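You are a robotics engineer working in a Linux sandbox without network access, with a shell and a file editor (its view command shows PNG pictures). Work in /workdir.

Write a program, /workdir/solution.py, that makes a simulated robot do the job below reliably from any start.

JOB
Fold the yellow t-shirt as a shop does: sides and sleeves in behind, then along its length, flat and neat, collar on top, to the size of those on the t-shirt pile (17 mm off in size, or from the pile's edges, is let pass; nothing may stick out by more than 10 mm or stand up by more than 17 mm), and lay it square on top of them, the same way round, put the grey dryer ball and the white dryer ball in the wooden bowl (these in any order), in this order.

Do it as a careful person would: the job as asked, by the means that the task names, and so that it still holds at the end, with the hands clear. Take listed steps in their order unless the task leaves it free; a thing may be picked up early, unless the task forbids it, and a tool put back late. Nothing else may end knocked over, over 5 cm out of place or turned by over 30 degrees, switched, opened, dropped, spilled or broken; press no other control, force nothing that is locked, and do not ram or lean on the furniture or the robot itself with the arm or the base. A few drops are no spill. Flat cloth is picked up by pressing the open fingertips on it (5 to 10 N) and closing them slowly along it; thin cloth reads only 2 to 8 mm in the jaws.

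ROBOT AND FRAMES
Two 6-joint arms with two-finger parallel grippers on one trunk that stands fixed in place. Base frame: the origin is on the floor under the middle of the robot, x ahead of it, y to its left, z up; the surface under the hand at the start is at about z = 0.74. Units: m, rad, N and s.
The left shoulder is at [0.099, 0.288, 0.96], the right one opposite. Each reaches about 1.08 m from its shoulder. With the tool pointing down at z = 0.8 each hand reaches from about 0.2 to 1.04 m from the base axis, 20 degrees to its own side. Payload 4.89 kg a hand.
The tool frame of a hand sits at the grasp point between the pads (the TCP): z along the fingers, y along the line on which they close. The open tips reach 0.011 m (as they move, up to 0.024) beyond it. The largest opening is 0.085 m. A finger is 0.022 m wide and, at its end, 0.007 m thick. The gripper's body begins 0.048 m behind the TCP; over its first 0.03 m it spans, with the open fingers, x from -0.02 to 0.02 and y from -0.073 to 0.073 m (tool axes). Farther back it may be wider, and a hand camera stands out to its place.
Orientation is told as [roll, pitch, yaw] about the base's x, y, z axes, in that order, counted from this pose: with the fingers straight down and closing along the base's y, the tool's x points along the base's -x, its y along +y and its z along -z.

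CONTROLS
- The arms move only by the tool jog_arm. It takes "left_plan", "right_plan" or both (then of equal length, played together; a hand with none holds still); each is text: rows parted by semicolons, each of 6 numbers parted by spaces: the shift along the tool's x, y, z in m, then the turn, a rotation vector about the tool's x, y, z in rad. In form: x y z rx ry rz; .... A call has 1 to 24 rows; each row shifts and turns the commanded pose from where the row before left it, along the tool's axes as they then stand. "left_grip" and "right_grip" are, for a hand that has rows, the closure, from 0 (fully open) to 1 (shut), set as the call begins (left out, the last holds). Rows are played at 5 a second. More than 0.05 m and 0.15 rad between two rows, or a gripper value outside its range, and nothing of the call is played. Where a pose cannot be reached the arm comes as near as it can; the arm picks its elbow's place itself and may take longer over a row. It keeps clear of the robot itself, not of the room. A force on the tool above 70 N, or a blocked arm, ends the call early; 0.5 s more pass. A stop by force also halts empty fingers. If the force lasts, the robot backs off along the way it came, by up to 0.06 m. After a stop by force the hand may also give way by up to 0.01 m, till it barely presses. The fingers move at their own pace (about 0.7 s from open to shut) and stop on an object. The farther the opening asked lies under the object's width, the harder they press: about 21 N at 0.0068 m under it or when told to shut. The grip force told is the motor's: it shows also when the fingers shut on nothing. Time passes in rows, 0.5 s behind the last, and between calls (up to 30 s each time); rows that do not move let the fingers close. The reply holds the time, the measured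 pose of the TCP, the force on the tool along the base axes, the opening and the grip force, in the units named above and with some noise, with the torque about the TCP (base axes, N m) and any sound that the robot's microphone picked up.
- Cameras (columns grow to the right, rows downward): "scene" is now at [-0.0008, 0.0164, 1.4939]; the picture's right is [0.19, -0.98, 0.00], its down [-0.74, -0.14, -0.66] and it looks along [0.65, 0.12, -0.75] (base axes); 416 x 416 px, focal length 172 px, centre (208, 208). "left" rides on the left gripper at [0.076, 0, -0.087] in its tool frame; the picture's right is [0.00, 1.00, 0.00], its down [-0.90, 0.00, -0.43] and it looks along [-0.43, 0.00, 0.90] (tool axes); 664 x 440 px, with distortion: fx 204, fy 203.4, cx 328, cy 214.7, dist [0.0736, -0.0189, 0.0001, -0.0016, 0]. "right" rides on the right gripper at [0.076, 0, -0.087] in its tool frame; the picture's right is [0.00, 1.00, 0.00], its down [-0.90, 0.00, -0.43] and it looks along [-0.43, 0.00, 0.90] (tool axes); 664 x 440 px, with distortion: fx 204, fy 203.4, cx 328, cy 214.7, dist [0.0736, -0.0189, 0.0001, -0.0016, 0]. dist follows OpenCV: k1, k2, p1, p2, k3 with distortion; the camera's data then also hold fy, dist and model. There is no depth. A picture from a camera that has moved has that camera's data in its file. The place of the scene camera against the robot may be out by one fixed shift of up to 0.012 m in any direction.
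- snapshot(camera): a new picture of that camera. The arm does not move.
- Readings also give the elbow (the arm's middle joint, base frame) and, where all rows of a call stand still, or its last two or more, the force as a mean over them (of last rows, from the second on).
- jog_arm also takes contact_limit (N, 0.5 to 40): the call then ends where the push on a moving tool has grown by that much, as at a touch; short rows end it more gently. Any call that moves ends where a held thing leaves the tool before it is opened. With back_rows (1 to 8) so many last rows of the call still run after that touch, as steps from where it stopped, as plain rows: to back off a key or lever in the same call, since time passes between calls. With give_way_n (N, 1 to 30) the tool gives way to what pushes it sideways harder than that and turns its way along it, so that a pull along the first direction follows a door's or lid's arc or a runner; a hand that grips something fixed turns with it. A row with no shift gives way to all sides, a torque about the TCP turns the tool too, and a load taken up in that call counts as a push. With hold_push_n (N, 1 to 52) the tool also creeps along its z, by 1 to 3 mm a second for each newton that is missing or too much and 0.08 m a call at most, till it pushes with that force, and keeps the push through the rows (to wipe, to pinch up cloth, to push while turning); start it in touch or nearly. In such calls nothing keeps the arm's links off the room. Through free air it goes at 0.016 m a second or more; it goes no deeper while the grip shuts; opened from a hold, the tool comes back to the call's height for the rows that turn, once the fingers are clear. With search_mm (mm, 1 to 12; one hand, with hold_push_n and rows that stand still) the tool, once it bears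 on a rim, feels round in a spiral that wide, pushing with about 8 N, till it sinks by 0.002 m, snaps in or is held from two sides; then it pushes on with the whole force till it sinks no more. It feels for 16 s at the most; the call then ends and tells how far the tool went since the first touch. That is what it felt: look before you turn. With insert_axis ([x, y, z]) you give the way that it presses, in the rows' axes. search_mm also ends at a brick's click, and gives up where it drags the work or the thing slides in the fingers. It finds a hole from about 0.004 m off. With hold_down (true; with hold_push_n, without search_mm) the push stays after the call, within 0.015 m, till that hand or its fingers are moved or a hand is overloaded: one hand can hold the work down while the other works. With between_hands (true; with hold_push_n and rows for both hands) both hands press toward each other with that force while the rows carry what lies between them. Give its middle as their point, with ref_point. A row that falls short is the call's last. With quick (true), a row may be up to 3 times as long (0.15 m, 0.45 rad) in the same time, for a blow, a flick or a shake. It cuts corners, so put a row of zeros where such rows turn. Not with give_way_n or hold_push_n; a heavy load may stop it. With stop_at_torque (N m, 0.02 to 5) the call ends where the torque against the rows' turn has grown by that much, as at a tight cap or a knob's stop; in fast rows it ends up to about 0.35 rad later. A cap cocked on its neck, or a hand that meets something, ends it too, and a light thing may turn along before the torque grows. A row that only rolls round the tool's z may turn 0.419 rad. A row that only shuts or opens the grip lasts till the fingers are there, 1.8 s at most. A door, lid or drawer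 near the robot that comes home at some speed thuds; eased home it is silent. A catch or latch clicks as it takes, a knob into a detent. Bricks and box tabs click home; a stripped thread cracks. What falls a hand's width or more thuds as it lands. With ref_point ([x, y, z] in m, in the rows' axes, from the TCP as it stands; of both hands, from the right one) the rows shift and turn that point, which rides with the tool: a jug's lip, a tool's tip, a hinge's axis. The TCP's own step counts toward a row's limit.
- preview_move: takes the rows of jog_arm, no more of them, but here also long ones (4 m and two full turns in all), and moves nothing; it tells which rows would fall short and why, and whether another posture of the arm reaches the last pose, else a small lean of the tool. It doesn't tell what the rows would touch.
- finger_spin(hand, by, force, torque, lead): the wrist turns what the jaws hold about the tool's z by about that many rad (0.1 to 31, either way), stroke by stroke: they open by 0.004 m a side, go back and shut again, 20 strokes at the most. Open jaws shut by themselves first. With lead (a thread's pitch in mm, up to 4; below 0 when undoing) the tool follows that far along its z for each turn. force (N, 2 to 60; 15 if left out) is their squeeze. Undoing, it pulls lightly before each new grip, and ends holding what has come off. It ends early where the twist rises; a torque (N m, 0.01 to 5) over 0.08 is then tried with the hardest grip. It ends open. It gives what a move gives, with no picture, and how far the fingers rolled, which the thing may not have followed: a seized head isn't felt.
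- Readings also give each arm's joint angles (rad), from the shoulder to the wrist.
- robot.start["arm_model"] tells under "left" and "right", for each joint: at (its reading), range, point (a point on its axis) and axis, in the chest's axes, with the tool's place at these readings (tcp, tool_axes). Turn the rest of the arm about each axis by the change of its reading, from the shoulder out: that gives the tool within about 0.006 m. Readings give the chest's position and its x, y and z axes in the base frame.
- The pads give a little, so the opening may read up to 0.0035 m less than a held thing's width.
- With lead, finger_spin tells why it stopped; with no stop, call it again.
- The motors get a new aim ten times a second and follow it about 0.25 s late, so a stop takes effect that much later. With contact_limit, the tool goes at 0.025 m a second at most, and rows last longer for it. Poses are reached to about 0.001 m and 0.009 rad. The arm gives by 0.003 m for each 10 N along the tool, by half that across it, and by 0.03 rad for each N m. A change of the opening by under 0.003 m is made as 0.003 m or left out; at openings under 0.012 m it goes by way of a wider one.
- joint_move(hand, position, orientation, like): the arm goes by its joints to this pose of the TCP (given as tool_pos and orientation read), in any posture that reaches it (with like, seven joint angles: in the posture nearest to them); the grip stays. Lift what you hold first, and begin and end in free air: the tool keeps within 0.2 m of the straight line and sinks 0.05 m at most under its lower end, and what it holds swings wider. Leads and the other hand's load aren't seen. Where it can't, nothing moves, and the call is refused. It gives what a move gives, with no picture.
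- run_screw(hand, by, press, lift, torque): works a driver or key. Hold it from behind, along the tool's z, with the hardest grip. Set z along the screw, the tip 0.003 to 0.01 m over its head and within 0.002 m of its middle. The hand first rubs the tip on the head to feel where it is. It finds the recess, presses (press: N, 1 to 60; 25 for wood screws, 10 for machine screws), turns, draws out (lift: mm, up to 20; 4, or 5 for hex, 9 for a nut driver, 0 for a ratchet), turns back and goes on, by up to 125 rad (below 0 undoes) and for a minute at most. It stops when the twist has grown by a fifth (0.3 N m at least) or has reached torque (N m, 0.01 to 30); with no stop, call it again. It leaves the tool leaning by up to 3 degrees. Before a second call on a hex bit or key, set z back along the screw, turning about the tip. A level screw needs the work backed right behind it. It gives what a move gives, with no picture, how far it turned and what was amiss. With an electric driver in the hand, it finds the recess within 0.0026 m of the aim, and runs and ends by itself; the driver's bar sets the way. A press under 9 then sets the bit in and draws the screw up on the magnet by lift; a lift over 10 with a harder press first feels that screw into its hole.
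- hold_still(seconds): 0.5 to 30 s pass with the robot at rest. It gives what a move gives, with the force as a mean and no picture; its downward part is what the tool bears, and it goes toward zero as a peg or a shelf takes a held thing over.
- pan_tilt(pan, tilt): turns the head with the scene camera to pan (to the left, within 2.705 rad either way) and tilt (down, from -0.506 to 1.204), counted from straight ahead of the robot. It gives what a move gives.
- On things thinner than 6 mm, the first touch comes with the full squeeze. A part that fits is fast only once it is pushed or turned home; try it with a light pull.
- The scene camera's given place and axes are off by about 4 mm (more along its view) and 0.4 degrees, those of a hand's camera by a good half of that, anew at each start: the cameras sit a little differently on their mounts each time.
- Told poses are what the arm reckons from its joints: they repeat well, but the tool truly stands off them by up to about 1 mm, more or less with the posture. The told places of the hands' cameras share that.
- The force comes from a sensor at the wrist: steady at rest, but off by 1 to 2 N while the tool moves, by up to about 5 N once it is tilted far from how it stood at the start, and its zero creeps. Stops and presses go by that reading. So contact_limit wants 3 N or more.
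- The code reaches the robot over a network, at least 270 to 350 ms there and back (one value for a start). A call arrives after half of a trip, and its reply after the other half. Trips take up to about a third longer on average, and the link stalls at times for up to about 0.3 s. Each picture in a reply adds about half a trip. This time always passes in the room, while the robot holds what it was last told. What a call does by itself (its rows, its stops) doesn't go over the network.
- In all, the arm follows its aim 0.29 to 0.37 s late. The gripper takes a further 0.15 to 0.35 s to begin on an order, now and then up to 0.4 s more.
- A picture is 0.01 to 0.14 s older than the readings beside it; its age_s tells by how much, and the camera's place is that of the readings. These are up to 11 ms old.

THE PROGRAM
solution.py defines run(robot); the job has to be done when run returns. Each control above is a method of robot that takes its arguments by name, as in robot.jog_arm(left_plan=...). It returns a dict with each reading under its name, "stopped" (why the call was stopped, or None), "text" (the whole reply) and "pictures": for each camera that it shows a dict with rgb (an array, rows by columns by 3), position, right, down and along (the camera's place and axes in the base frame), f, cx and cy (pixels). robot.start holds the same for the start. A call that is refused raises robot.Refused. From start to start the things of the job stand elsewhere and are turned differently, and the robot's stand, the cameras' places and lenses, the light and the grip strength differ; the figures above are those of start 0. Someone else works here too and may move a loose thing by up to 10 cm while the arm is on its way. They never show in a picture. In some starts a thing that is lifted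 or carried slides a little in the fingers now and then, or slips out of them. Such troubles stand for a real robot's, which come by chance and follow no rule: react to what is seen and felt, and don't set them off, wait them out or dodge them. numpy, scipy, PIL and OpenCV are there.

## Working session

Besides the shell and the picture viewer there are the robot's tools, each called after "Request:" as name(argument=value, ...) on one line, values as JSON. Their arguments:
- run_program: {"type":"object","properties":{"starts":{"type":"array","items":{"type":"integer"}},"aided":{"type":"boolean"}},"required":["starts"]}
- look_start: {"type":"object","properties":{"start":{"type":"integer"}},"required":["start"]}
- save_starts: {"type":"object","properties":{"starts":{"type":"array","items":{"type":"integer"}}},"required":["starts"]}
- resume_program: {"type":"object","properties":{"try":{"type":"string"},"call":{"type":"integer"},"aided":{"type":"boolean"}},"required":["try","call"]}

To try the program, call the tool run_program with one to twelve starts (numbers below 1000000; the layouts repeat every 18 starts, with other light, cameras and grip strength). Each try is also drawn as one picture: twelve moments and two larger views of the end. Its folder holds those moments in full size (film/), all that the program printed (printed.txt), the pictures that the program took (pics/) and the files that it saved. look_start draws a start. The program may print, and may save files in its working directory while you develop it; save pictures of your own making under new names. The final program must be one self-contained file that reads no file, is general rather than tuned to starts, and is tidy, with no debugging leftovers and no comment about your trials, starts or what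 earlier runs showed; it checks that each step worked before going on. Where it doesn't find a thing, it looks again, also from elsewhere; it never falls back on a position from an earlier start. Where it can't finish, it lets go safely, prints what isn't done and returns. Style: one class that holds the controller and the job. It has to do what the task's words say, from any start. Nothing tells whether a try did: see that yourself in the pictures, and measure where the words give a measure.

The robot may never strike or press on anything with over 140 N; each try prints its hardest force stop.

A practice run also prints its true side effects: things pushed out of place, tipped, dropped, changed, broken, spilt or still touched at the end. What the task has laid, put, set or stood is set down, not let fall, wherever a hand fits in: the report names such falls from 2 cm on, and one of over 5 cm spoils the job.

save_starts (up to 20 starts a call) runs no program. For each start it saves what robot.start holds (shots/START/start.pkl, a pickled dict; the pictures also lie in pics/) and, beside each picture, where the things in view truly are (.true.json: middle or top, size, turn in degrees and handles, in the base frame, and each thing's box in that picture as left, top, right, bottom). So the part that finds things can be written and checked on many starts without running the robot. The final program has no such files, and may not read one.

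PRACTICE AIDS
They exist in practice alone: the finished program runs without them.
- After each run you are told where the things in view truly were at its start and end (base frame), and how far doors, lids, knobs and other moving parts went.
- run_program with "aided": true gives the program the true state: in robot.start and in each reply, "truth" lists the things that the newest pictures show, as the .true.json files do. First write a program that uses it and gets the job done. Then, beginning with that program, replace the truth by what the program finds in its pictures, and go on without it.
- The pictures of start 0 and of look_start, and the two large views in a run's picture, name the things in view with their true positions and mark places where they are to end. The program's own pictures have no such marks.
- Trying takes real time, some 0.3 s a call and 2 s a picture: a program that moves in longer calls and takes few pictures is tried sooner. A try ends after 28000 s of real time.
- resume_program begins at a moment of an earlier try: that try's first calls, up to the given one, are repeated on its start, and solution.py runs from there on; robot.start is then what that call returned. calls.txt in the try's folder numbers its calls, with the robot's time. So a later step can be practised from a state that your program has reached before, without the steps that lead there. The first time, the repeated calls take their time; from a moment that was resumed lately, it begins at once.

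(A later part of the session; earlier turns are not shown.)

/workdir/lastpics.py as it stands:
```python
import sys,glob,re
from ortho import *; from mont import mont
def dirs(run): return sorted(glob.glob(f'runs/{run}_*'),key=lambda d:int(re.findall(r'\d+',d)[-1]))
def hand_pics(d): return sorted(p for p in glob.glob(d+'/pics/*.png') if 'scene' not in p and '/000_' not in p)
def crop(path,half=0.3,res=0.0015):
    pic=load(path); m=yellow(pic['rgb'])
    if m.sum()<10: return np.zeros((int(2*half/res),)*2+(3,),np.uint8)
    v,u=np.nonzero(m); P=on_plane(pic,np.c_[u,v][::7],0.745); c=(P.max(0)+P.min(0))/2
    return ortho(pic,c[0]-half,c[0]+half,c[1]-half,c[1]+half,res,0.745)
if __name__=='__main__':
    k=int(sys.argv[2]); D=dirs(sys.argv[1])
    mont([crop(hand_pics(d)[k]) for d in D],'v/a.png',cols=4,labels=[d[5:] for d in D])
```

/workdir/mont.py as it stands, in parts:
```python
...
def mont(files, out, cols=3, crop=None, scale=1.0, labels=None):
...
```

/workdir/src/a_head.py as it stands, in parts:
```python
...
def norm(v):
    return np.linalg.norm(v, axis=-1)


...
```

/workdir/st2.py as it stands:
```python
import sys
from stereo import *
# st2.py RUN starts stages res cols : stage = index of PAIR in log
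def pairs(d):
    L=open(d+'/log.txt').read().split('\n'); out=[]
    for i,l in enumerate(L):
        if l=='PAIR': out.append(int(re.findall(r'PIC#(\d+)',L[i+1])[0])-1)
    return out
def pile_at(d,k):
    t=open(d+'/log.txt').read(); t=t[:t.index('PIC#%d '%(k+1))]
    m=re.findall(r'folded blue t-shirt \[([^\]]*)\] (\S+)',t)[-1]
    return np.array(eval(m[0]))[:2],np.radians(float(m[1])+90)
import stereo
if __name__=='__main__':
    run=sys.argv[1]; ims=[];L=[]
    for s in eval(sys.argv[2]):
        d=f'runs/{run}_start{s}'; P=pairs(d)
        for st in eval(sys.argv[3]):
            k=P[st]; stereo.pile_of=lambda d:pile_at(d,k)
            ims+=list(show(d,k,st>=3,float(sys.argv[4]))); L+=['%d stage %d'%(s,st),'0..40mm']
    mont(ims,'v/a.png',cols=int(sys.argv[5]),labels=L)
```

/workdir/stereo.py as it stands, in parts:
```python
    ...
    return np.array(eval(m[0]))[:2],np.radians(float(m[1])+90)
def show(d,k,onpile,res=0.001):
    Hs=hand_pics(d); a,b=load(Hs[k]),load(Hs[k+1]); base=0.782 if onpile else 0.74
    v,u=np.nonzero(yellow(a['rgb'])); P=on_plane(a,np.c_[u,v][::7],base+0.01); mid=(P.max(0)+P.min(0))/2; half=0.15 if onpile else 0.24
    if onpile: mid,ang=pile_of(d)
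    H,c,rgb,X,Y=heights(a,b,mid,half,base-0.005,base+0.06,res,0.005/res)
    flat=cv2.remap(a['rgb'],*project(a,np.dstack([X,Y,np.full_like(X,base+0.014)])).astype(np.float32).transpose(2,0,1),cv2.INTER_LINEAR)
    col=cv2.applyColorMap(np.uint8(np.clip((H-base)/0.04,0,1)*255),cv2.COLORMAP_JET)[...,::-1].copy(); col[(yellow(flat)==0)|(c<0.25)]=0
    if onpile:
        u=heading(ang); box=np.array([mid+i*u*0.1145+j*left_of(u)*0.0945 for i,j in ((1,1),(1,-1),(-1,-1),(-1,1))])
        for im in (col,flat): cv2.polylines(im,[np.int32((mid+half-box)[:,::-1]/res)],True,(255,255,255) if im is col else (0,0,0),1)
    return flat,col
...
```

```bash
cd /workdir; export OMP_NUM_THREADS=1 OPENBLAS_NUM_THREADS=1; for s in 0 18 8 26 12 30 15 33 16 2 11 34; do echo "== $s $(head -1 runs/021_start$s/log.txt | cut -c30-330 | tr -d "'")"; grep -E "^(first fold|fold |strip|packet|transfer|beyond|HALT|TIME|Trace)" runs/021_start$s/log.txt | sed -E 's/([0-9]\.[0-9]{3})[0-9]+/\1/g' | tr '\n' ';'; echo; done
cat > pairs.py <<'E'
import sys
from st2 import *
# pairs.py RUN starts stages res cols : colour views only
run=sys.argv[1]; ims=[];L=[]; res=float(sys.argv[4])
for s in eval(sys.argv[2]):
    d=f'runs/{run}_start{s}'; P=pairs(d); H=hand_pics(d)
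    for st in eval(sys.argv[3]):
        if st>=len(P): ims.append(np.zeros((10,10,3),np.uint8)); L.append(''); continue
        ims.append(crop(H[P[st]],float(sys.argv[6]) if len(sys.argv)>6 else 0.25,res)); L.append('%d stage %d'%(s,st))
mont(ims,'v/a.png',cols=int(sys.argv[5]),labels=L)
E
python3 pairs.py 021 '[0,18,8,26,12,30]' '[0,1,2,3,4]' 0.002 5
```

```text
== 0  gather: 0.03, tilt: 0.35, bulge: 0.9, sleeve: 0.325, end: 1, pinch2: (0.045, 0.003, 0.04), over2: 0.0, tilt2: 0.35, bulge2: 0.2, pinch3: (0.055, 0.004, 0.08), tilt3: 0.45, drag: 0.025, land: 0.012}
fold [0.08  0.239] 0.204;first fold strays 0.001 moved [ 0.016 -0.000];fold [0.093 0.237] 0.016;strip [0.190 0.183] length 0.448 stray 0.003;fold [0.327 0.337] 0.015;packet [0.197 0.194 ] length 0.220 stray 0.004 print True;transfer 0.015;beyond far,left / near,right [[-0.023, 0.004], [0.006, 0.004]] area 0.039 print True;HALT the shirt does not lie neatly on the pile;
== 18  gather: 0.04, tilt: 0.35, bulge: 0.9, sleeve: 0.325, end: 1, pinch2: (0.045, 0.003, 0.04), over2: 0.0, tilt2: 0.35, bulge2: 0.75, pinch3: (0.05, -0.012, 0.0), tilt3: 0.45, drag: 0.025, land: 0.012}
fold [0.048 0.23 ] 0.221;first fold strays 0.002 moved [0.023 0.023];fold [0.061 0.254] 0.088;strip [0.192 0.173] length 0.438 stray 0.003;fold [0.351 0.326] 0.016;packet [0.188 0.185] length 0.220 stray 0.002 print True;transfer 0.016;beyond far,left / near,right [[-0.023, 0.000], [0.010, -0.000]] area 0.037 print True;HALT the shirt does not lie neatly on the pile;
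== 8  gather: 0.03, tilt: 0.75, bulge: 0.9, sleeve: 0.325, end: -1, pinch2: (0.045, 0.003, 0.04), over2: 0.0, tilt2: 0.35, bulge2: 0.2, pinch3: (0.064, -0.006, 0.0), tilt3: 0.45, drag: 0.025, land: 0.012}
fold [0.078 0.232] 0.197;first fold strays 0.002 moved [0.014 0.002];fold [0.082 0.248] 0.109;strip [0.187 0.185] length 0.446 stray 0.001;fold [0.356 0.359] 0.015;packet [0.193 0.183 ] length 0.222 stray 0.002 print False;transfer 0.066;beyond far,left / near,right [[-0.018, -0.000], [-0.001, -0.002]] area 0.029 print False;HALT the shirt does not lie neatly on the pile;
== 26  gather: 0.04, tilt: 0.75, bulge: 0.9, sleeve: 0.325, end: 1, pinch2: (0.045, -0.01, 0.0), over2: 0.0, tilt2: 0.35, bulge2: 0.75, pinch3: (0.05, -0.012, 0.0), tilt3: 0.45, drag: 0.025, land: 0.012}
fold [0.049 0.211] 0.186;first fold strays 0.003 moved [0.022 0.011];fold [0.07  0.244] 0.109;strip [0.183  0.173] length 0.441 stray 0.003;fold [0.32  0.306] 0.015;packet [0.186 0.177 ] length 0.234 stray 0.007 print True;transfer 0.025;beyond far,left / near,right [[-0.019, 0.010], [0.011, -0.001]] area 0.035 print True;HALT the shirt does not lie neatly on the pile;
== 12  gather: 0.03, tilt: 0.35, bulge: 0.4, sleeve: 0.325, end: 1, pinch2: (0.045, -0.01, 0.0), over2: 0.0, tilt2: 0.35, bulge2: 0.2, pinch3: (0.064, -0.006, 0.0), tilt3: 0.45, drag: 0.025, land: 0.018}
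fold [0.083 0.238] 0.066;first fold strays 0.001 moved [0.020 0.009];fold [0.096 0.272] 0.049;strip [0.191 0.190] length 0.442 stray 0.001;fold [0.305 0.299] 0.015;packet [0.202  0.197] length 0.223 stray 0.015 print True;transfer 0.098;beyond far,left / near,right [[-0.026, 0.010], [0.009, 0.011]] area 0.039 print True;HALT the shirt does not lie neatly on the pile;
== 30  gather: 0.04, tilt: 0.35, bulge: 0.4, sleeve: 0.325, end: -1, pinch2: (0.045, -0.01, 0.0), over2: 0.0, tilt2: 0.35, bulge2: 0.75, pinch3: (0.055, 0.004, 0.08), tilt3: 0.45, drag: 0.025, land: 0.018}
fold [0.054 0.203] 0.058;first fold strays 0.002 moved [0.020 0.014];fold [0.069 0.149] 0.038;strip [0.192 0.203] length 0.440 stray 0.002;fold [0.318 0.332] 0.015;packet [0.204 0.191] length 0.219 stray 0.003 print False;transfer 0.169;beyond far,left / near,right [[-0.002, 0.003], [-0.005, 0.005]] area 0.034 print False;HALT the shirt does not lie neatly on the pile;
== 15  gather: 0.03, tilt: 0.75, bulge: 0.4, sleeve: 0.355, end: 1, pinch2: (0.045, 0.003, 0.04), over2: 0.0, tilt2: 0.65, bulge2: 0.75, pinch3: (0.064, -0.006, 0.0), tilt3: 0.45, drag: 0.025, land: 0.018}
fold [0.079 0.102] 0.115;first fold strays 0.015 moved [0.020 0.015];fold [0.107 0.198] 0.058;strip [0.181 0.195 ] length 0.438 stray 0.016;fold [0.331 0.308] 0.108;packet [0.199 0.191] length 0.213 stray 0.006 print True;transfer 0.025;beyond far,left / near,right [[-0.024, 0.009], [0.001, 0.004]] area 0.037 print True;HALT the shirt does not lie neatly on the pile;
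== 33  gather: 0.04, tilt: 0.75, bulge: 0.4, sleeve: 0.355, end: 1, pinch2: (0.045, 0.003, 0.04), over2: 0.0, tilt2: 0.65, bulge2: 0.2, pinch3: (0.055, 0.004, 0.08), tilt3: 0.45, drag: 0.025, land: 0.018}
fold [0.06  0.116] 0.120;first fold strays 0.007 moved [0.028 0.015];fold [0.07  0.189] 0.058;strip [0.189 0.197] length 0.444 stray 0.006;fold [0.335 0.312] 0.185;packet [0.219 0.200] length 0.219 stray 0.004 print True;transfer 0.015;beyond far,left / near,right [[-0.033, -0.010], [0.063, 0.021]] area 0.042 print False;HALT the shirt does not lie neatly on the pile;
== 16  gather: 0.03, tilt: 0.35, bulge: 0.9, sleeve: 0.355, end: -1, pinch2: (0.045, 0.003, 0.04), over2: 0.0, tilt2: 0.65, bulge2: 0.75, pinch3: (0.05, -0.012, 0.0), tilt3: 0.45, drag: 0.025, land: 0.012}
fold [0.082 0.173] 0.155;first fold strays 0.003 moved [0.016 0.007];fold [0.094 0.202] 0.037;strip [0.189 0.211] length 0.455 stray 0.005;fold [0.348 0.373] 0.015;packet [0.209 0.21  ] length 0.228 stray 0.002 print False;transfer 0.015;beyond far,left / near,right [[-0.004, 0.007], [-0.003, 0.023]] area 0.035 print False;HALT the shirt does not lie neatly on the pile;
== 2  gather: 0.04, tilt: 0.35, bulge: 0.9, sleeve: 0.355, end: 1, pinch2: (0.045, -0.01, 0.0), over2: 0.0, tilt2: 0.65, bulge2: 0.2, pinch3: (0.055, 0.004, 0.08), tilt3: 0.45, drag: 0.025, land: 0.012}
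fold [0.06  0.153] 0.416;first fold strays 0.002 moved [0.024 0.015];fold [0.071 0.198] 0.524;strip [0.192 0.182] length 0.438 stray 0.003;fold [0.301 0.297] 2.329;packet [0.189 0.197] length 0.234 stray 0.002 print True;transfer None;HALT the shirt could not be taken to the pile;
== 11  gather: 0.03, tilt: 0.75, bulge: 0.9, sleeve: 0.355, end: 1, pinch2: (0.045, -0.01, 0.0), over2: 0.0, tilt2: 0.65, bulge2: 0.75, pinch3: (0.05, -0.012, 0.0), tilt3: 0.45, drag: 0.025, land: 0.012}
fold [0.078 0.16 ] 0.703;first fold strays 0.001 moved [0.020  0.012];fold [0.107 0.209] 0.913;strip [0.178 0.178] length 0.444 stray 0.002;fold [0.32 0.3 ] 1.484;packet [0.176 0.178] length 0.211 stray 0.007 print True;transfer 0.308;beyond far,left / near,right [[-0.008, -0.008], [0.008, 0.001]] area 0.036 print True;
== 34  gather: 0.04, tilt: 0.75, bulge: 0.9, sleeve: 0.355, end: -1, pinch2: (0.045, -0.01, 0.0), over2: 0.0, tilt2: 0.65, bulge2: 0.2, pinch3: (0.064, -0.006, 0.0), tilt3: 0.45, drag: 0.025, land: 0.012}
fold [0.062 0.154] 0.179;first fold strays 0.001 moved [0.029 0.014];fold [0.081 0.157] 0.087;strip [0.183 0.189] length 0.438 stray 0.003;fold [0.322 0.324] 0.015;packet [0.198 0.176] length 0.223 stray 0.003 print False;transfer 0.015;beyond far,left / near,right [[-0.024, 0.005], [-0.000, -0.002]] area 0.030 print False;HALT the shirt does not lie neatly on the pile;
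```

View /workdir/v/a.png

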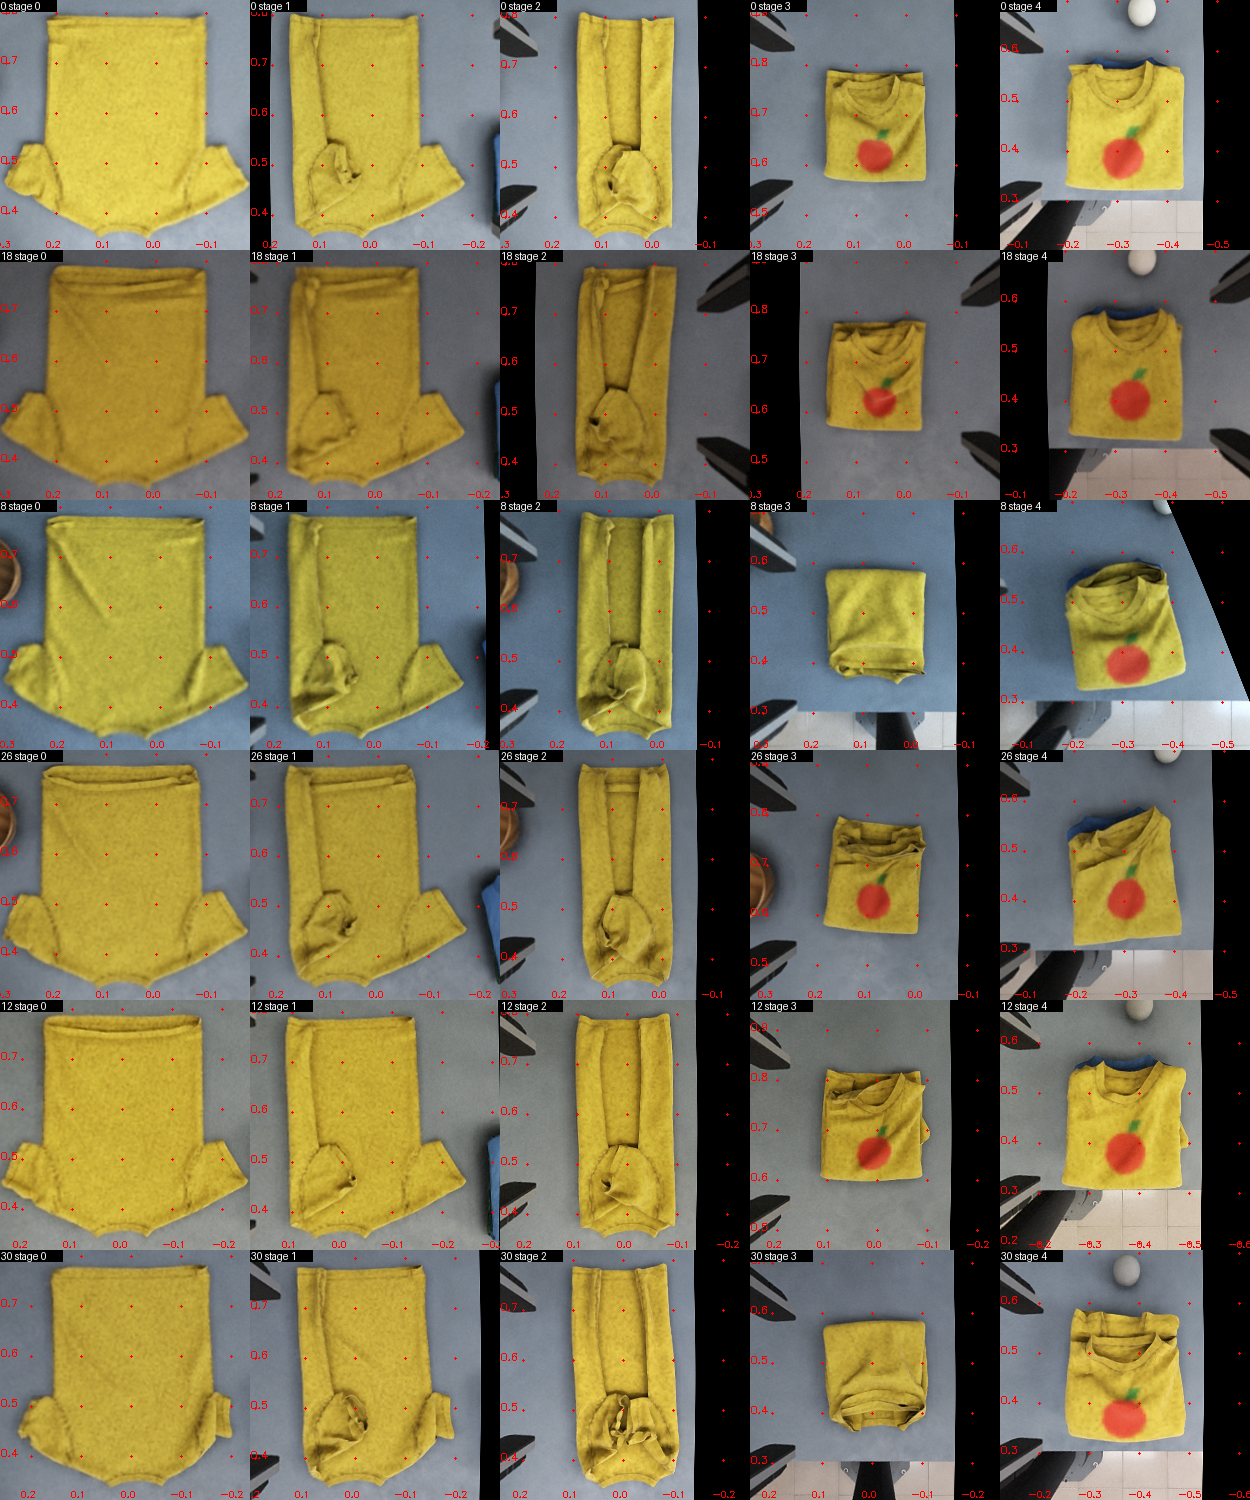

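```bash
cd /workdir; export OMP_NUM_THREADS=1 OPENBLAS_NUM_THREADS=1; python3 pairs.py 021 '[15,33,16,2,11,34]' '[0,1,2,3,4]' 0.002 5; cp v/a.png v/b.png; sed -i 's/list(show(d,k,st>=3,float(sys.argv\[4\])))/list(show(d,k,st>=4,float(sys.argv[4]),0.24 if st<3 else 0.15))/' st2.py; sed -i 's/def show(d,k,onpile,res=0.001):/def show(d,k,onpile,res=0.001,half=0.15):/; s/; half=0.15 if onpile else 0.24$//' stereo.py; python3 st2.py 021 '[0,18,12,15,11,26]' '[3,4]' 0.0011 4
```

```text
(no output)
```

View /workdir/v/b.png

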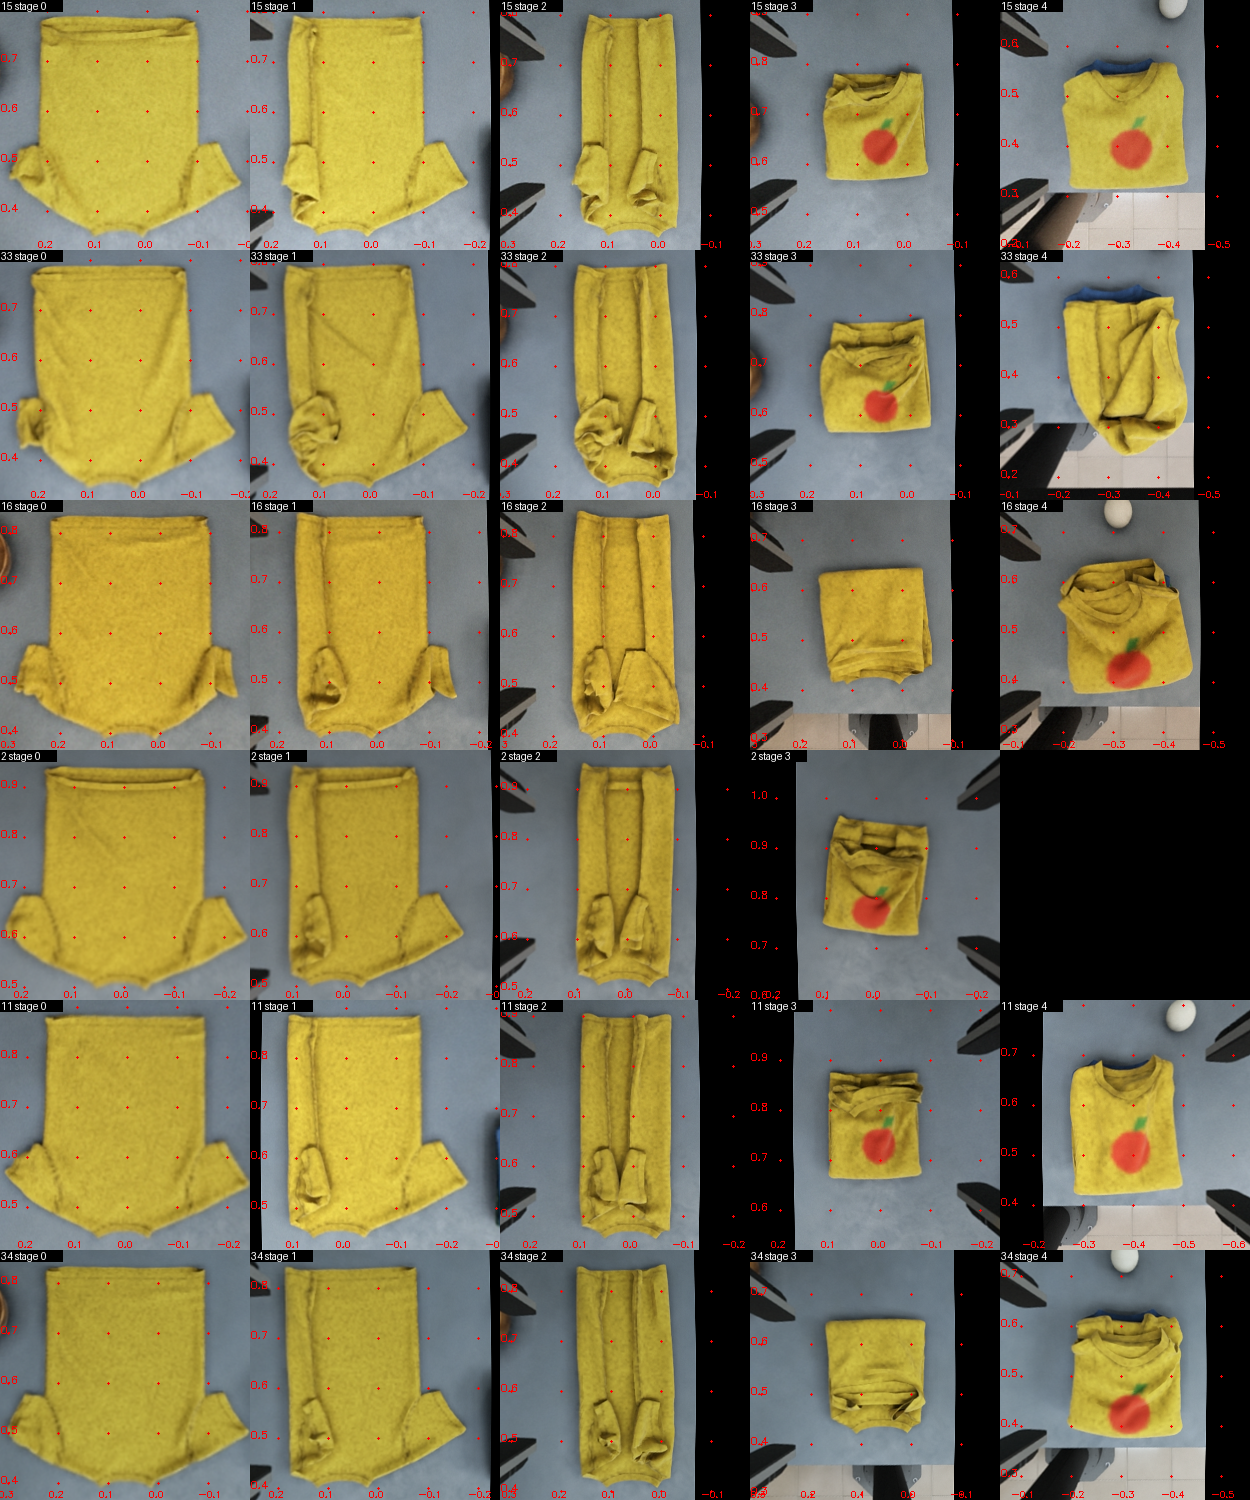

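View /workdir/v/a.png

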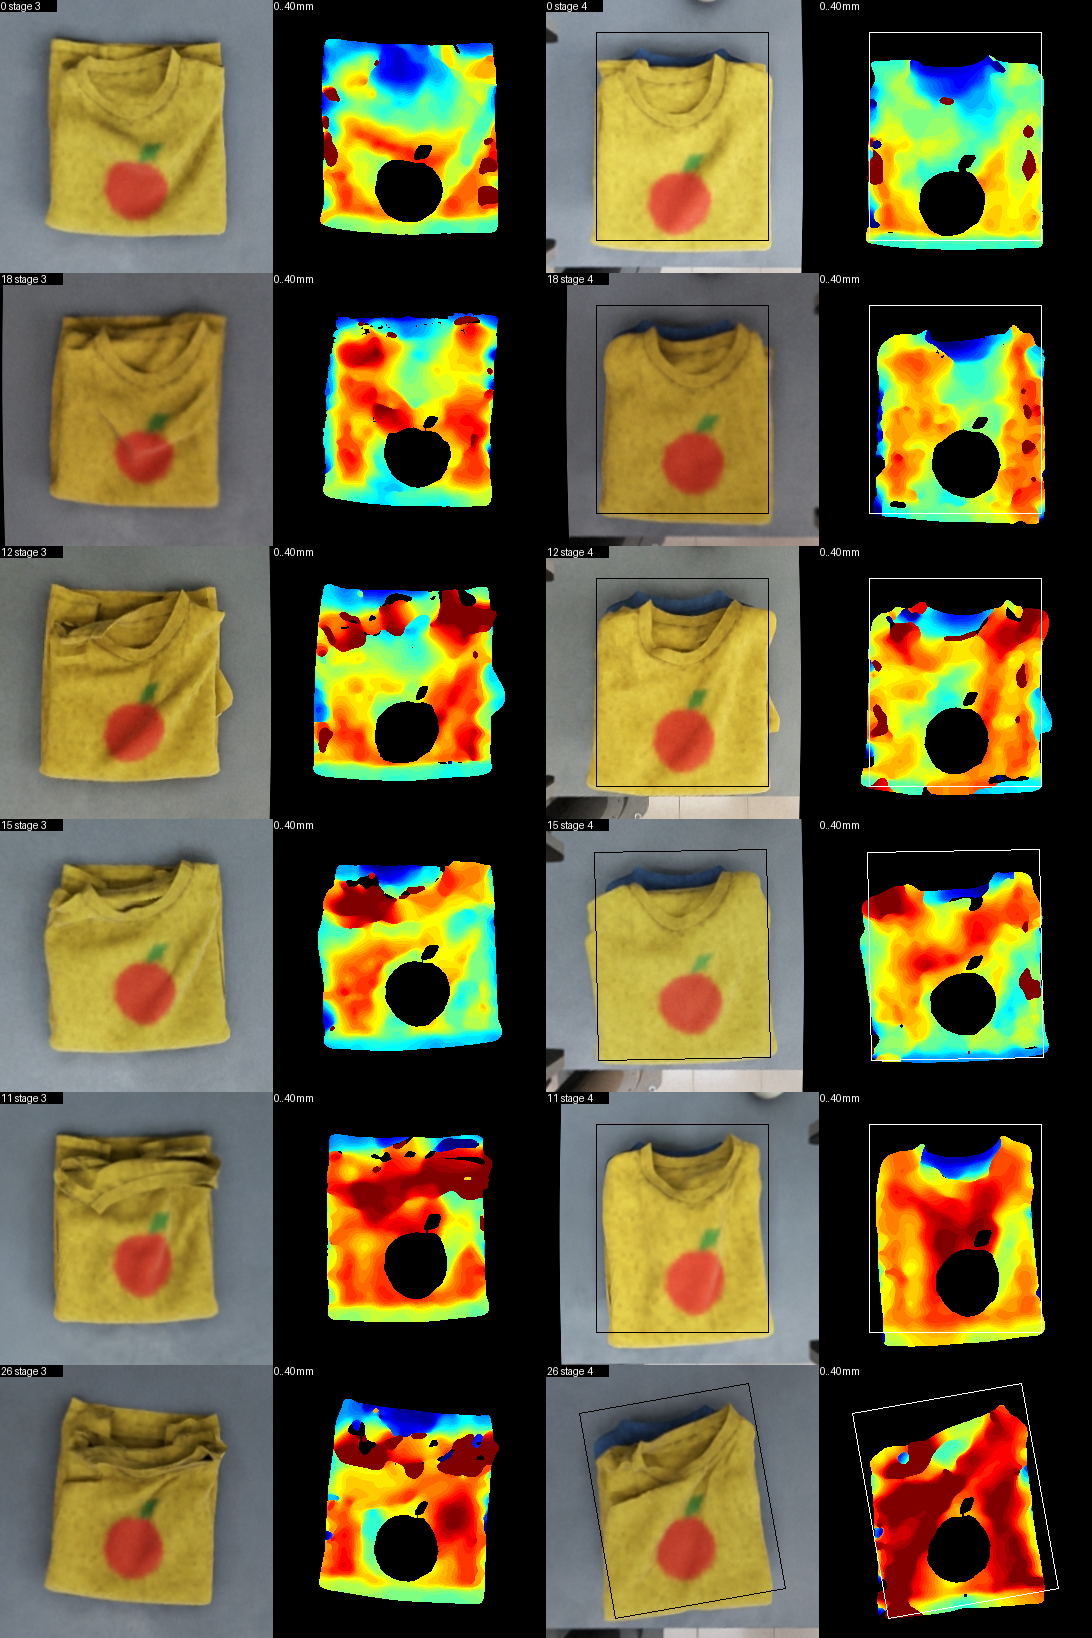

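```bash
cd /workdir; export OMP_NUM_THREADS=1 OPENBLAS_NUM_THREADS=1; for s in 0 18 8 26 12 30 15 33 16 2 11 34; do echo "$s tops: $(grep -A1 PAIR runs/021_start$s/log.txt >/dev/null; awk '/^PAIR/{p=1} /shirt top/{if(p){printf "%s ", $3; p=0}}' runs/021_start$s/log.txt)  widths: $(grep 'o0.000' runs/021_start$s/log.txt | grep ' n4 ' | tail -4 | grep -o ' w[0-9.]*' | tr -d '\n')"; done; python3 st2.py 021 '[0,18,26]' '[0,2]' 0.0013 4
```

```text
0 tops: 0.759 0.771 0.775 0.778 0.814   widths:  w0.0045 w0.0025 w0.0025 w0.0045 w0.0056 w0.0064 w0.0073 w0.0087
18 tops: 0.762 0.771 0.773 0.783 0.82   widths:  w0.0049 w0.0032 w0.0043 w0.0049 w0.0041 w0.0032 w0.0081 w0.0067
8 tops: 0.762 0.78 0.78 0.781 0.832   widths:  w0.0032 w0.0032 w0.0027 w0.0027 w0.0032 w0.004 w0.008 w0.0084
26 tops: 0.763 0.773 0.78 0.806 0.839   widths:  w0.0036 w0.0036 w0.0032 w0.0036 w0.0036 w0.0071 w0.0071 w0.0069
12 tops: 0.762 0.768 0.768 0.792 0.826   widths:  w0.0032 w0.0028 w0.0032 w0.0032 w0.004 w0.0048 w0.0088 w0.0084
30 tops: 0.77 0.778 0.778 0.786 0.827   widths:  w0.0032 w0.0032 w0.0032 w0.0044 w0.0068 w0.0056 w0.0064 w0.012
15 tops: 0.766 0.775 0.774 0.792 0.828   widths:  w0.0024 w0.0041 w0.0029 w0.0024 w0.0036 w0.0048 w0.0067 w0.0096
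33 tops: 0.779 0.772 0.777 0.791 0.828   widths:  w0.0024 w0.0041 w0.0043 w0.0053 w0.0055 w0.0048 w0.0041 w0.0055
16 tops: 0.771 0.779 0.78 0.779 0.83   widths:  w0.0023 w0.002 w0.0023 w0.002 w0.0032 w0.0044 w0.0072 w0.0064
2 tops: 0.765 0.775 0.778 0.794   widths:  w0.004 w0.0044 w0.0052 w0.0044 w0.004 w0.0032 w0.0036 w0.0064
11 tops: 0.761 0.775 0.776 0.797 0.822   widths:  w0.0024 w0.002 w0.0032 w0.0036 w0.0056 w0.0056 w0.008 w0.006
34 tops: 0.765 0.775 0.775 0.787 0.84   widths:  w0.0025 w0.004 w0.0035 w0.002 w0.0053 w0.006 w0.0067 w0.0168
```

View /workdir/v/a.png

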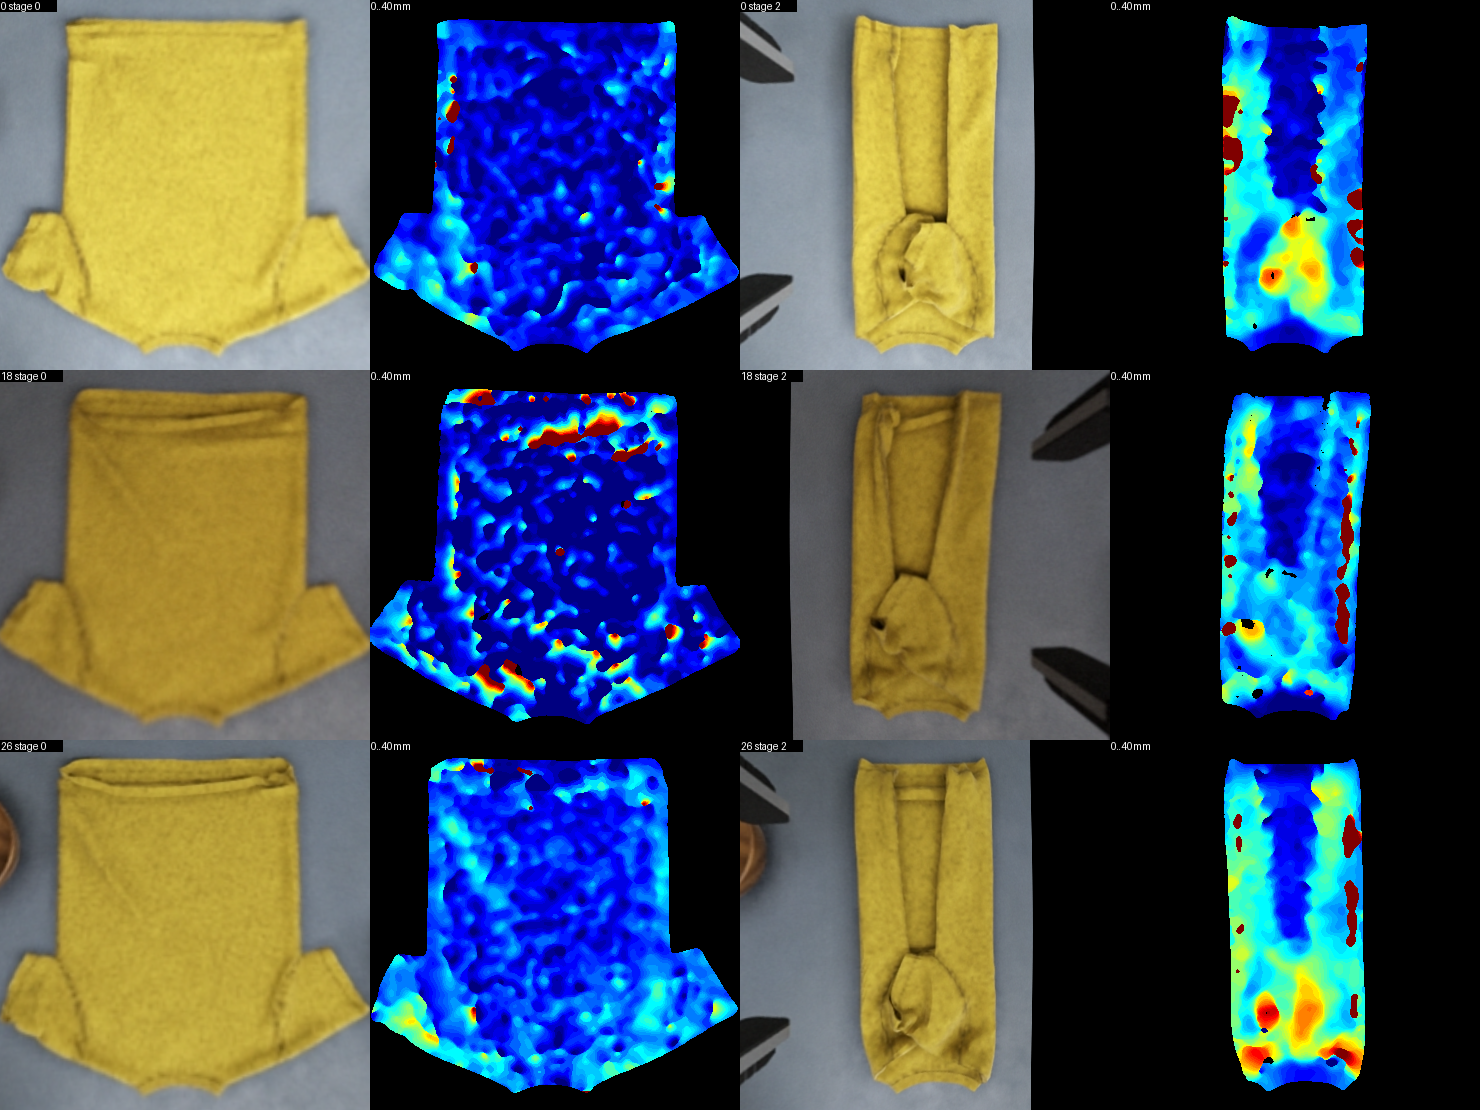

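```bash
cd /workdir; cat > tr.py <<'E'
import sys,re,numpy as np
# truth of the shirt at each PAIR: sleeve tips and hem corners in the frame of its corners
for s in eval(sys.argv[2]):
    L=open(f'runs/{sys.argv[1]}_start{s}/log.txt').read().split('\n'); out=[]
    for i,l in enumerate(L):
        if l=='PAIR':
            t=next(x for x in L[i:] if 'shirt top' in x); top=float(t.split()[2]); own=np.array(eval(t.split('own')[1].split('neck')[0])); neck=np.array(eval(t.split('neck')[1].split('corners')[0])); c=np.array(eval(t.split('corners')[1]))
            o=np.argsort(c[:,0]); near=c[o[:2],:2]; far=c[o[2:],:2]; b=near[np.argmax(near[:,1])]-near[np.argmin(near[:,1])]; b/=np.linalg.norm(b); a=np.array([b[1],-b[0]])
            f=lambda p:np.round(1000*np.array([(p[:2]-near.mean(0))@a,(p[:2]-near.mean(0))@b])).astype(int).tolist()
            out.append('top %.0f hem %s%s slv %s%s neck %s'%(1000*top,f(own[0]),f(own[1]),f(own[2]),f(own[3]),f(neck)))
    print(s,*[out[k] for k in eval(sys.argv[3]) if k<len(out)],sep=' | ')
E
python3 tr.py 021 '[0,18,26,12,15,33,2,11]' '[2,3,4]'; tail -22 runs/021_start2/log.txt | cut -c1-220; grep -v "^  " runs/021_start0/log.txt | tail -32 | cut -c1-200
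```

```text
0 | top 775 hem [415, 34][411, -39] slv [73, 26][88, -30] neck [-10, 9] | top 778 hem [201, 47][200, -23] slv [127, 20][89, -40] neck [187, 12] | top 814 hem [204, 50][206, -26] slv [118, 23][77, -45] neck [194, 11]
18 | top 773 hem [384, 109][418, 34] slv [93, 58][96, -26] neck [2, -20] | top 783 hem [169, 44][197, -27] slv [159, -16][144, 37] neck [188, -9] | top 820 hem [172, 42][192, -37] slv [137, -13][147, 34] neck [195, -5]
26 | top 780 hem [411, 85][412, 27] slv [83, 47][100, -18] neck [5, -13] | top 806 hem [197, 34][184, -23] slv [157, -13][114, -30] neck [132, -10] | top 839 hem [181, 38][169, -27] slv [144, -14][102, -32] neck [193, -10]
12 | top 768 hem [400, 31][403, -29] slv [79, 47][84, -22] neck [-12, -1] | top 792 hem [186, 31][190, -37] slv [75, -114][102, -26] neck [176, -11] | top 826 hem [190, 45][190, -38] slv [77, -112][102, -29] neck [189, -6]
15 | top 774 hem [388, 63][410, 17] slv [68, -30][84, 107] neck [-10, -5] | top 792 hem [169, 28][189, -23] slv [123, -39][108, 44] neck [171, -5] | top 828 hem [171, 36][174, -30] slv [117, -36][100, 40] neck [187, -1]
33 | top 777 hem [414, -17][405, -74] slv [59, -29][83, 32] neck [-2, 10] | top 791 hem [188, 18][186, -40] slv [108, -59][72, 56] neck [135, -18] | top 828 hem [226, 15][207, -46] slv [121, -50][-11, 30] neck [117, -90]
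2 | top 778 hem [411, 31][404, -33] slv [59, -16][80, 62] neck [-8, 4] | top 794 hem [201, 37][192, -29] slv [91, -15][101, 37] neck [121, -6]
11 | top 776 hem [406, 61][409, 7] slv [51, -23][72, 40] neck [-11, -10] | top 797 hem [191, 33][188, -10] slv [127, -46][127, 27] neck [138, -19] | top 822 hem [179, 38][180, -8] slv [123, -44][114, 28] neck [203, -10]
  PIC#15 right
       shirt top 0.794 own [[0.944, 0.026, 0.752], [0.927, -0.038, 0.749], [0.828, -0.011, 0.744], [0.845, 0.039, 0.753]] neck [0.859, -0.006, 0.784] corners [[0.959, 0.076, 0.742], [0.752, 0.108, 0.746], [0.728, -0.078,
       grey dryer ball [0.963, -0.36, 0.765]
       white dryer ball [0.864, -0.4, 0.765]
       wooden bowl [0.843, 0.452, 0.763]
packet [0.1894 0.1971] length 0.2344112383543594 stray 0.002027521503943447 print True
[1659] t 169.3 n2 o0.085  |r [0.749, -0.056, 0.954, -1.571, -0.0, -0.12] F0.1 w0.0852
PAIR
  PIC#16 right
       shirt top 0.794 own [[0.944, 0.026, 0.752], [0.927, -0.038, 0.749], [0.828, -0.011, 0.744], [0.845, 0.039, 0.753]] neck [0.859, -0.006, 0.784] corners [[0.959, 0.076, 0.742], [0.752, 0.108, 0.746], [0.728, -0.078,
       grey dryer ball [0.963, -0.36, 0.765]
       white dryer ball [0.864, -0.4, 0.765]
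       wooden bowl [0.843, 0.452, 0.763]
       folded blue t-shirt [0.606, -0.427, 0.771] -84.0
[1664] t 171.9 n5 o0.085  |l [0.6, 0.15, 0.99, 0.0, 0.0, 0.0] F0.1 w0.0852 |r [0.608, -0.481, 0.994, -1.571, -0.0, -0.12] F0.0 w0.0852
  PIC#17 right
       shirt top 0.794 own [[0.944, 0.026, 0.752], [0.927, -0.038, 0.749], [0.828, -0.011, 0.744], [0.845, 0.039, 0.753]] neck [0.859, -0.006, 0.784] corners [[0.959, 0.076, 0.742], [0.752, 0.108, 0.746], [0.728, -0.078,
       grey dryer ball [0.963, -0.36, 0.765]
       white dryer ball [0.864, -0.4, 0.765]
       folded blue t-shirt [0.606, -0.427, 0.771] -84.0
transfer None
HALT the shirt could not be taken to the pile
strip [0.1908 0.1836] length 0.4489384348211797 stray 0.003569700558960718
[1103] t 136.5 n2 o0.085  |r [0.501, 0.129, 0.954, 1.571, 0.0, 0.12] F-0.5 w0.0851
PAIR
fold [0.327 0.337] 0.015707963267948967
[1114] t 139.9 n9 o0.045  |l [0.395, 0.133, 0.76, 1.57, -0.04, 0.25] F1.3 w0.0451 |r [0.4, -0.013, 0.76, 1.57, -0.04, -0.25] F0.0 w0.0451
[1139] t 141.7 n4 o0.045  |l [0.395, 0.133, 0.742, 1.57, -0.04, 0.25] F1.9 w0.0451 |r [0.4, -0.013, 0.742, 1.57, -0.04, -0.25] F0.5 w0.0451
[1172] t 143.3 n3 o0.045  |l [0.395, 0.133, 0.741, 1.57, -0.04, 0.25] F3.6 w0.0456 |r [0.4, -0.013, 0.741, 1.57, -0.04, -0.25] F1.8 w0.0451
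[1199] t 144.9 n3 o0.045  |l [0.395, 0.133, 0.739, 1.57, -0.04, 0.25] F6.0 w0.0456 |r [0.4, -0.013, 0.739, 1.57, -0.04, -0.25] F4.2 w0.0456
[1249] t 147.3 n4 o0.000  |l [0.395, 0.133, 0.739, 1.57, -0.04, 0.25] F11.6 w0.0056 |r [0.4, -0.013, 0.739, 1.57, -0.04, -0.25] F8.1 w0.0064
[1356] t 151.5 n16 o0.000  |l [0.733, 0.132, 0.753, 1.57, 0.31, 0.25] F1.4 w0.0036 |r [0.727, -0.013, 0.753, 1.57, 0.31, -0.25] F0.6 w0.0048
[1393] t 154.3 n9 o0.024  |l [0.773, 0.132, 0.853, 1.57, 0.31, 0.25] F-0.3 w0.0235 |r [0.767, -0.013, 0.853, 1.57, 0.31, -0.25] F-0.7 w0.0235
[1396] t 156.7 n6 o0.085  |l [0.6, 0.62, 0.99, 0.0, 0.0, 0.0] F0.5 w0.0851 |r [0.698, 0.12, 0.954, 1.571, 0.0, 0.12] F-0.4 w0.0851
packet [0.1979 0.194 ] length 0.2208968734989295 stray 0.004346517357520462 print True
[1399] t 158.7 n2 o0.085  |r [0.608, 0.12, 0.954, 1.571, 0.0, 0.12] F-0.3 w0.0851
PAIR
[1403] t 161.4 n5 o0.085  |l [0.473, 0.245, 0.99, 0.0, 0.0, 0.0] F0.9 w0.0851 |r [0.473, -0.255, 0.994, 1.571, 0.0, 0.12] F-0.3 w0.0851
transfer 0.015707963267948963
[1417] t 164.9 n9 o0.055  |l [0.766, 0.143, 0.76, -1.553, 0.076, 0.251] F0.5 w0.0552 |r [0.761, -0.014, 0.76, 1.588, 0.084, -0.249] F-0.3 w0.0552
[1438] t 166.7 n4 o0.055  |l [0.766, 0.143, 0.746, -1.553, 0.076, 0.251] F0.7 w0.0552 |r [0.761, -0.014, 0.746, 1.588, 0.084, -0.249] F0.5 w0.0552
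[1460] t 168.3 n3 o0.055  |l [0.766, 0.143, 0.745, -1.553, 0.076, 0.251] F0.7 w0.0552 |r [0.761, -0.014, 0.745, 1.588, 0.084, -0.249] F0.0 w0.0552
[1488] t 169.9 n3 o0.055  |l [0.766, 0.143, 0.743, -1.553, 0.076, 0.251] F0.6 w0.0552 |r [0.761, -0.014, 0.743, 1.588, 0.084, -0.249] F0.5 w0.0552
[1544] t 171.5 n3 o0.055  |l [0.766, 0.143, 0.741, -1.553, 0.076, 0.251] F1.6 w0.0552 |r [0.761, -0.014, 0.741, 1.588, 0.084, -0.249] F1.6 w0.0552
[1591] t 173.1 n3 o0.055  |l [0.766, 0.143, 0.739, -1.553, 0.076, 0.251] F2.2 w0.0557 |r [0.761, -0.014, 0.74, 1.588, 0.084, -0.249] F3.0 w0.0557
[1729] t 176.2 n4 o0.000  |l [0.766, 0.143, 0.739, -1.553, 0.076, 0.251] F6.5 w0.0073 |r [0.761, -0.014, 0.739, 1.588, 0.084, -0.249] F10.4 w0.0087
[1905] t 181.8 n18 o0.000  |l [0.378, -0.158, 0.997, -1.556, 0.076, 0.251] F0.7 w0.0064 |r [0.373, -0.315, 0.997, 1.586, 0.084, -0.249] F-0.9 w0.0081
[2061] t 187.0 n17 o0.000  |l [0.53, -0.236, 0.794, -1.556, 0.526, 0.258] F-0.2 w0.0059 |r [0.525, -0.393, 0.794, 1.585, 0.534, -0.242] F-0.8 w0.0076
[2120] t 189.8 n9 o0.030  |l [0.575, -0.236, 0.894, -1.556, 0.526, 0.258] F-0.2 w0.03 |r [0.57, -0.393, 0.894, 1.585, 0.534, -0.242] F-1.3 w0.0297
[2124] t 193.1 n6 o0.085  |l [0.469, 0.244, 0.99, 0.0, 0.0, 0.0] F-0.3 w0.0851 |r [0.469, -0.256, 0.954, 1.571, 0.0, 0.12] F-0.2 w0.0851
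beyond far,left / near,right [[-0.0233, 0.0041], [0.0063, 0.0044]] area 0.039 print True
[2132] t 195.0 n2 o0.085  |r [0.379, -0.256, 0.954, 1.571, 0.0, 0.12] F-0.3 w0.0851
PAIR
HALT the shirt does not lie neatly on the pile
```

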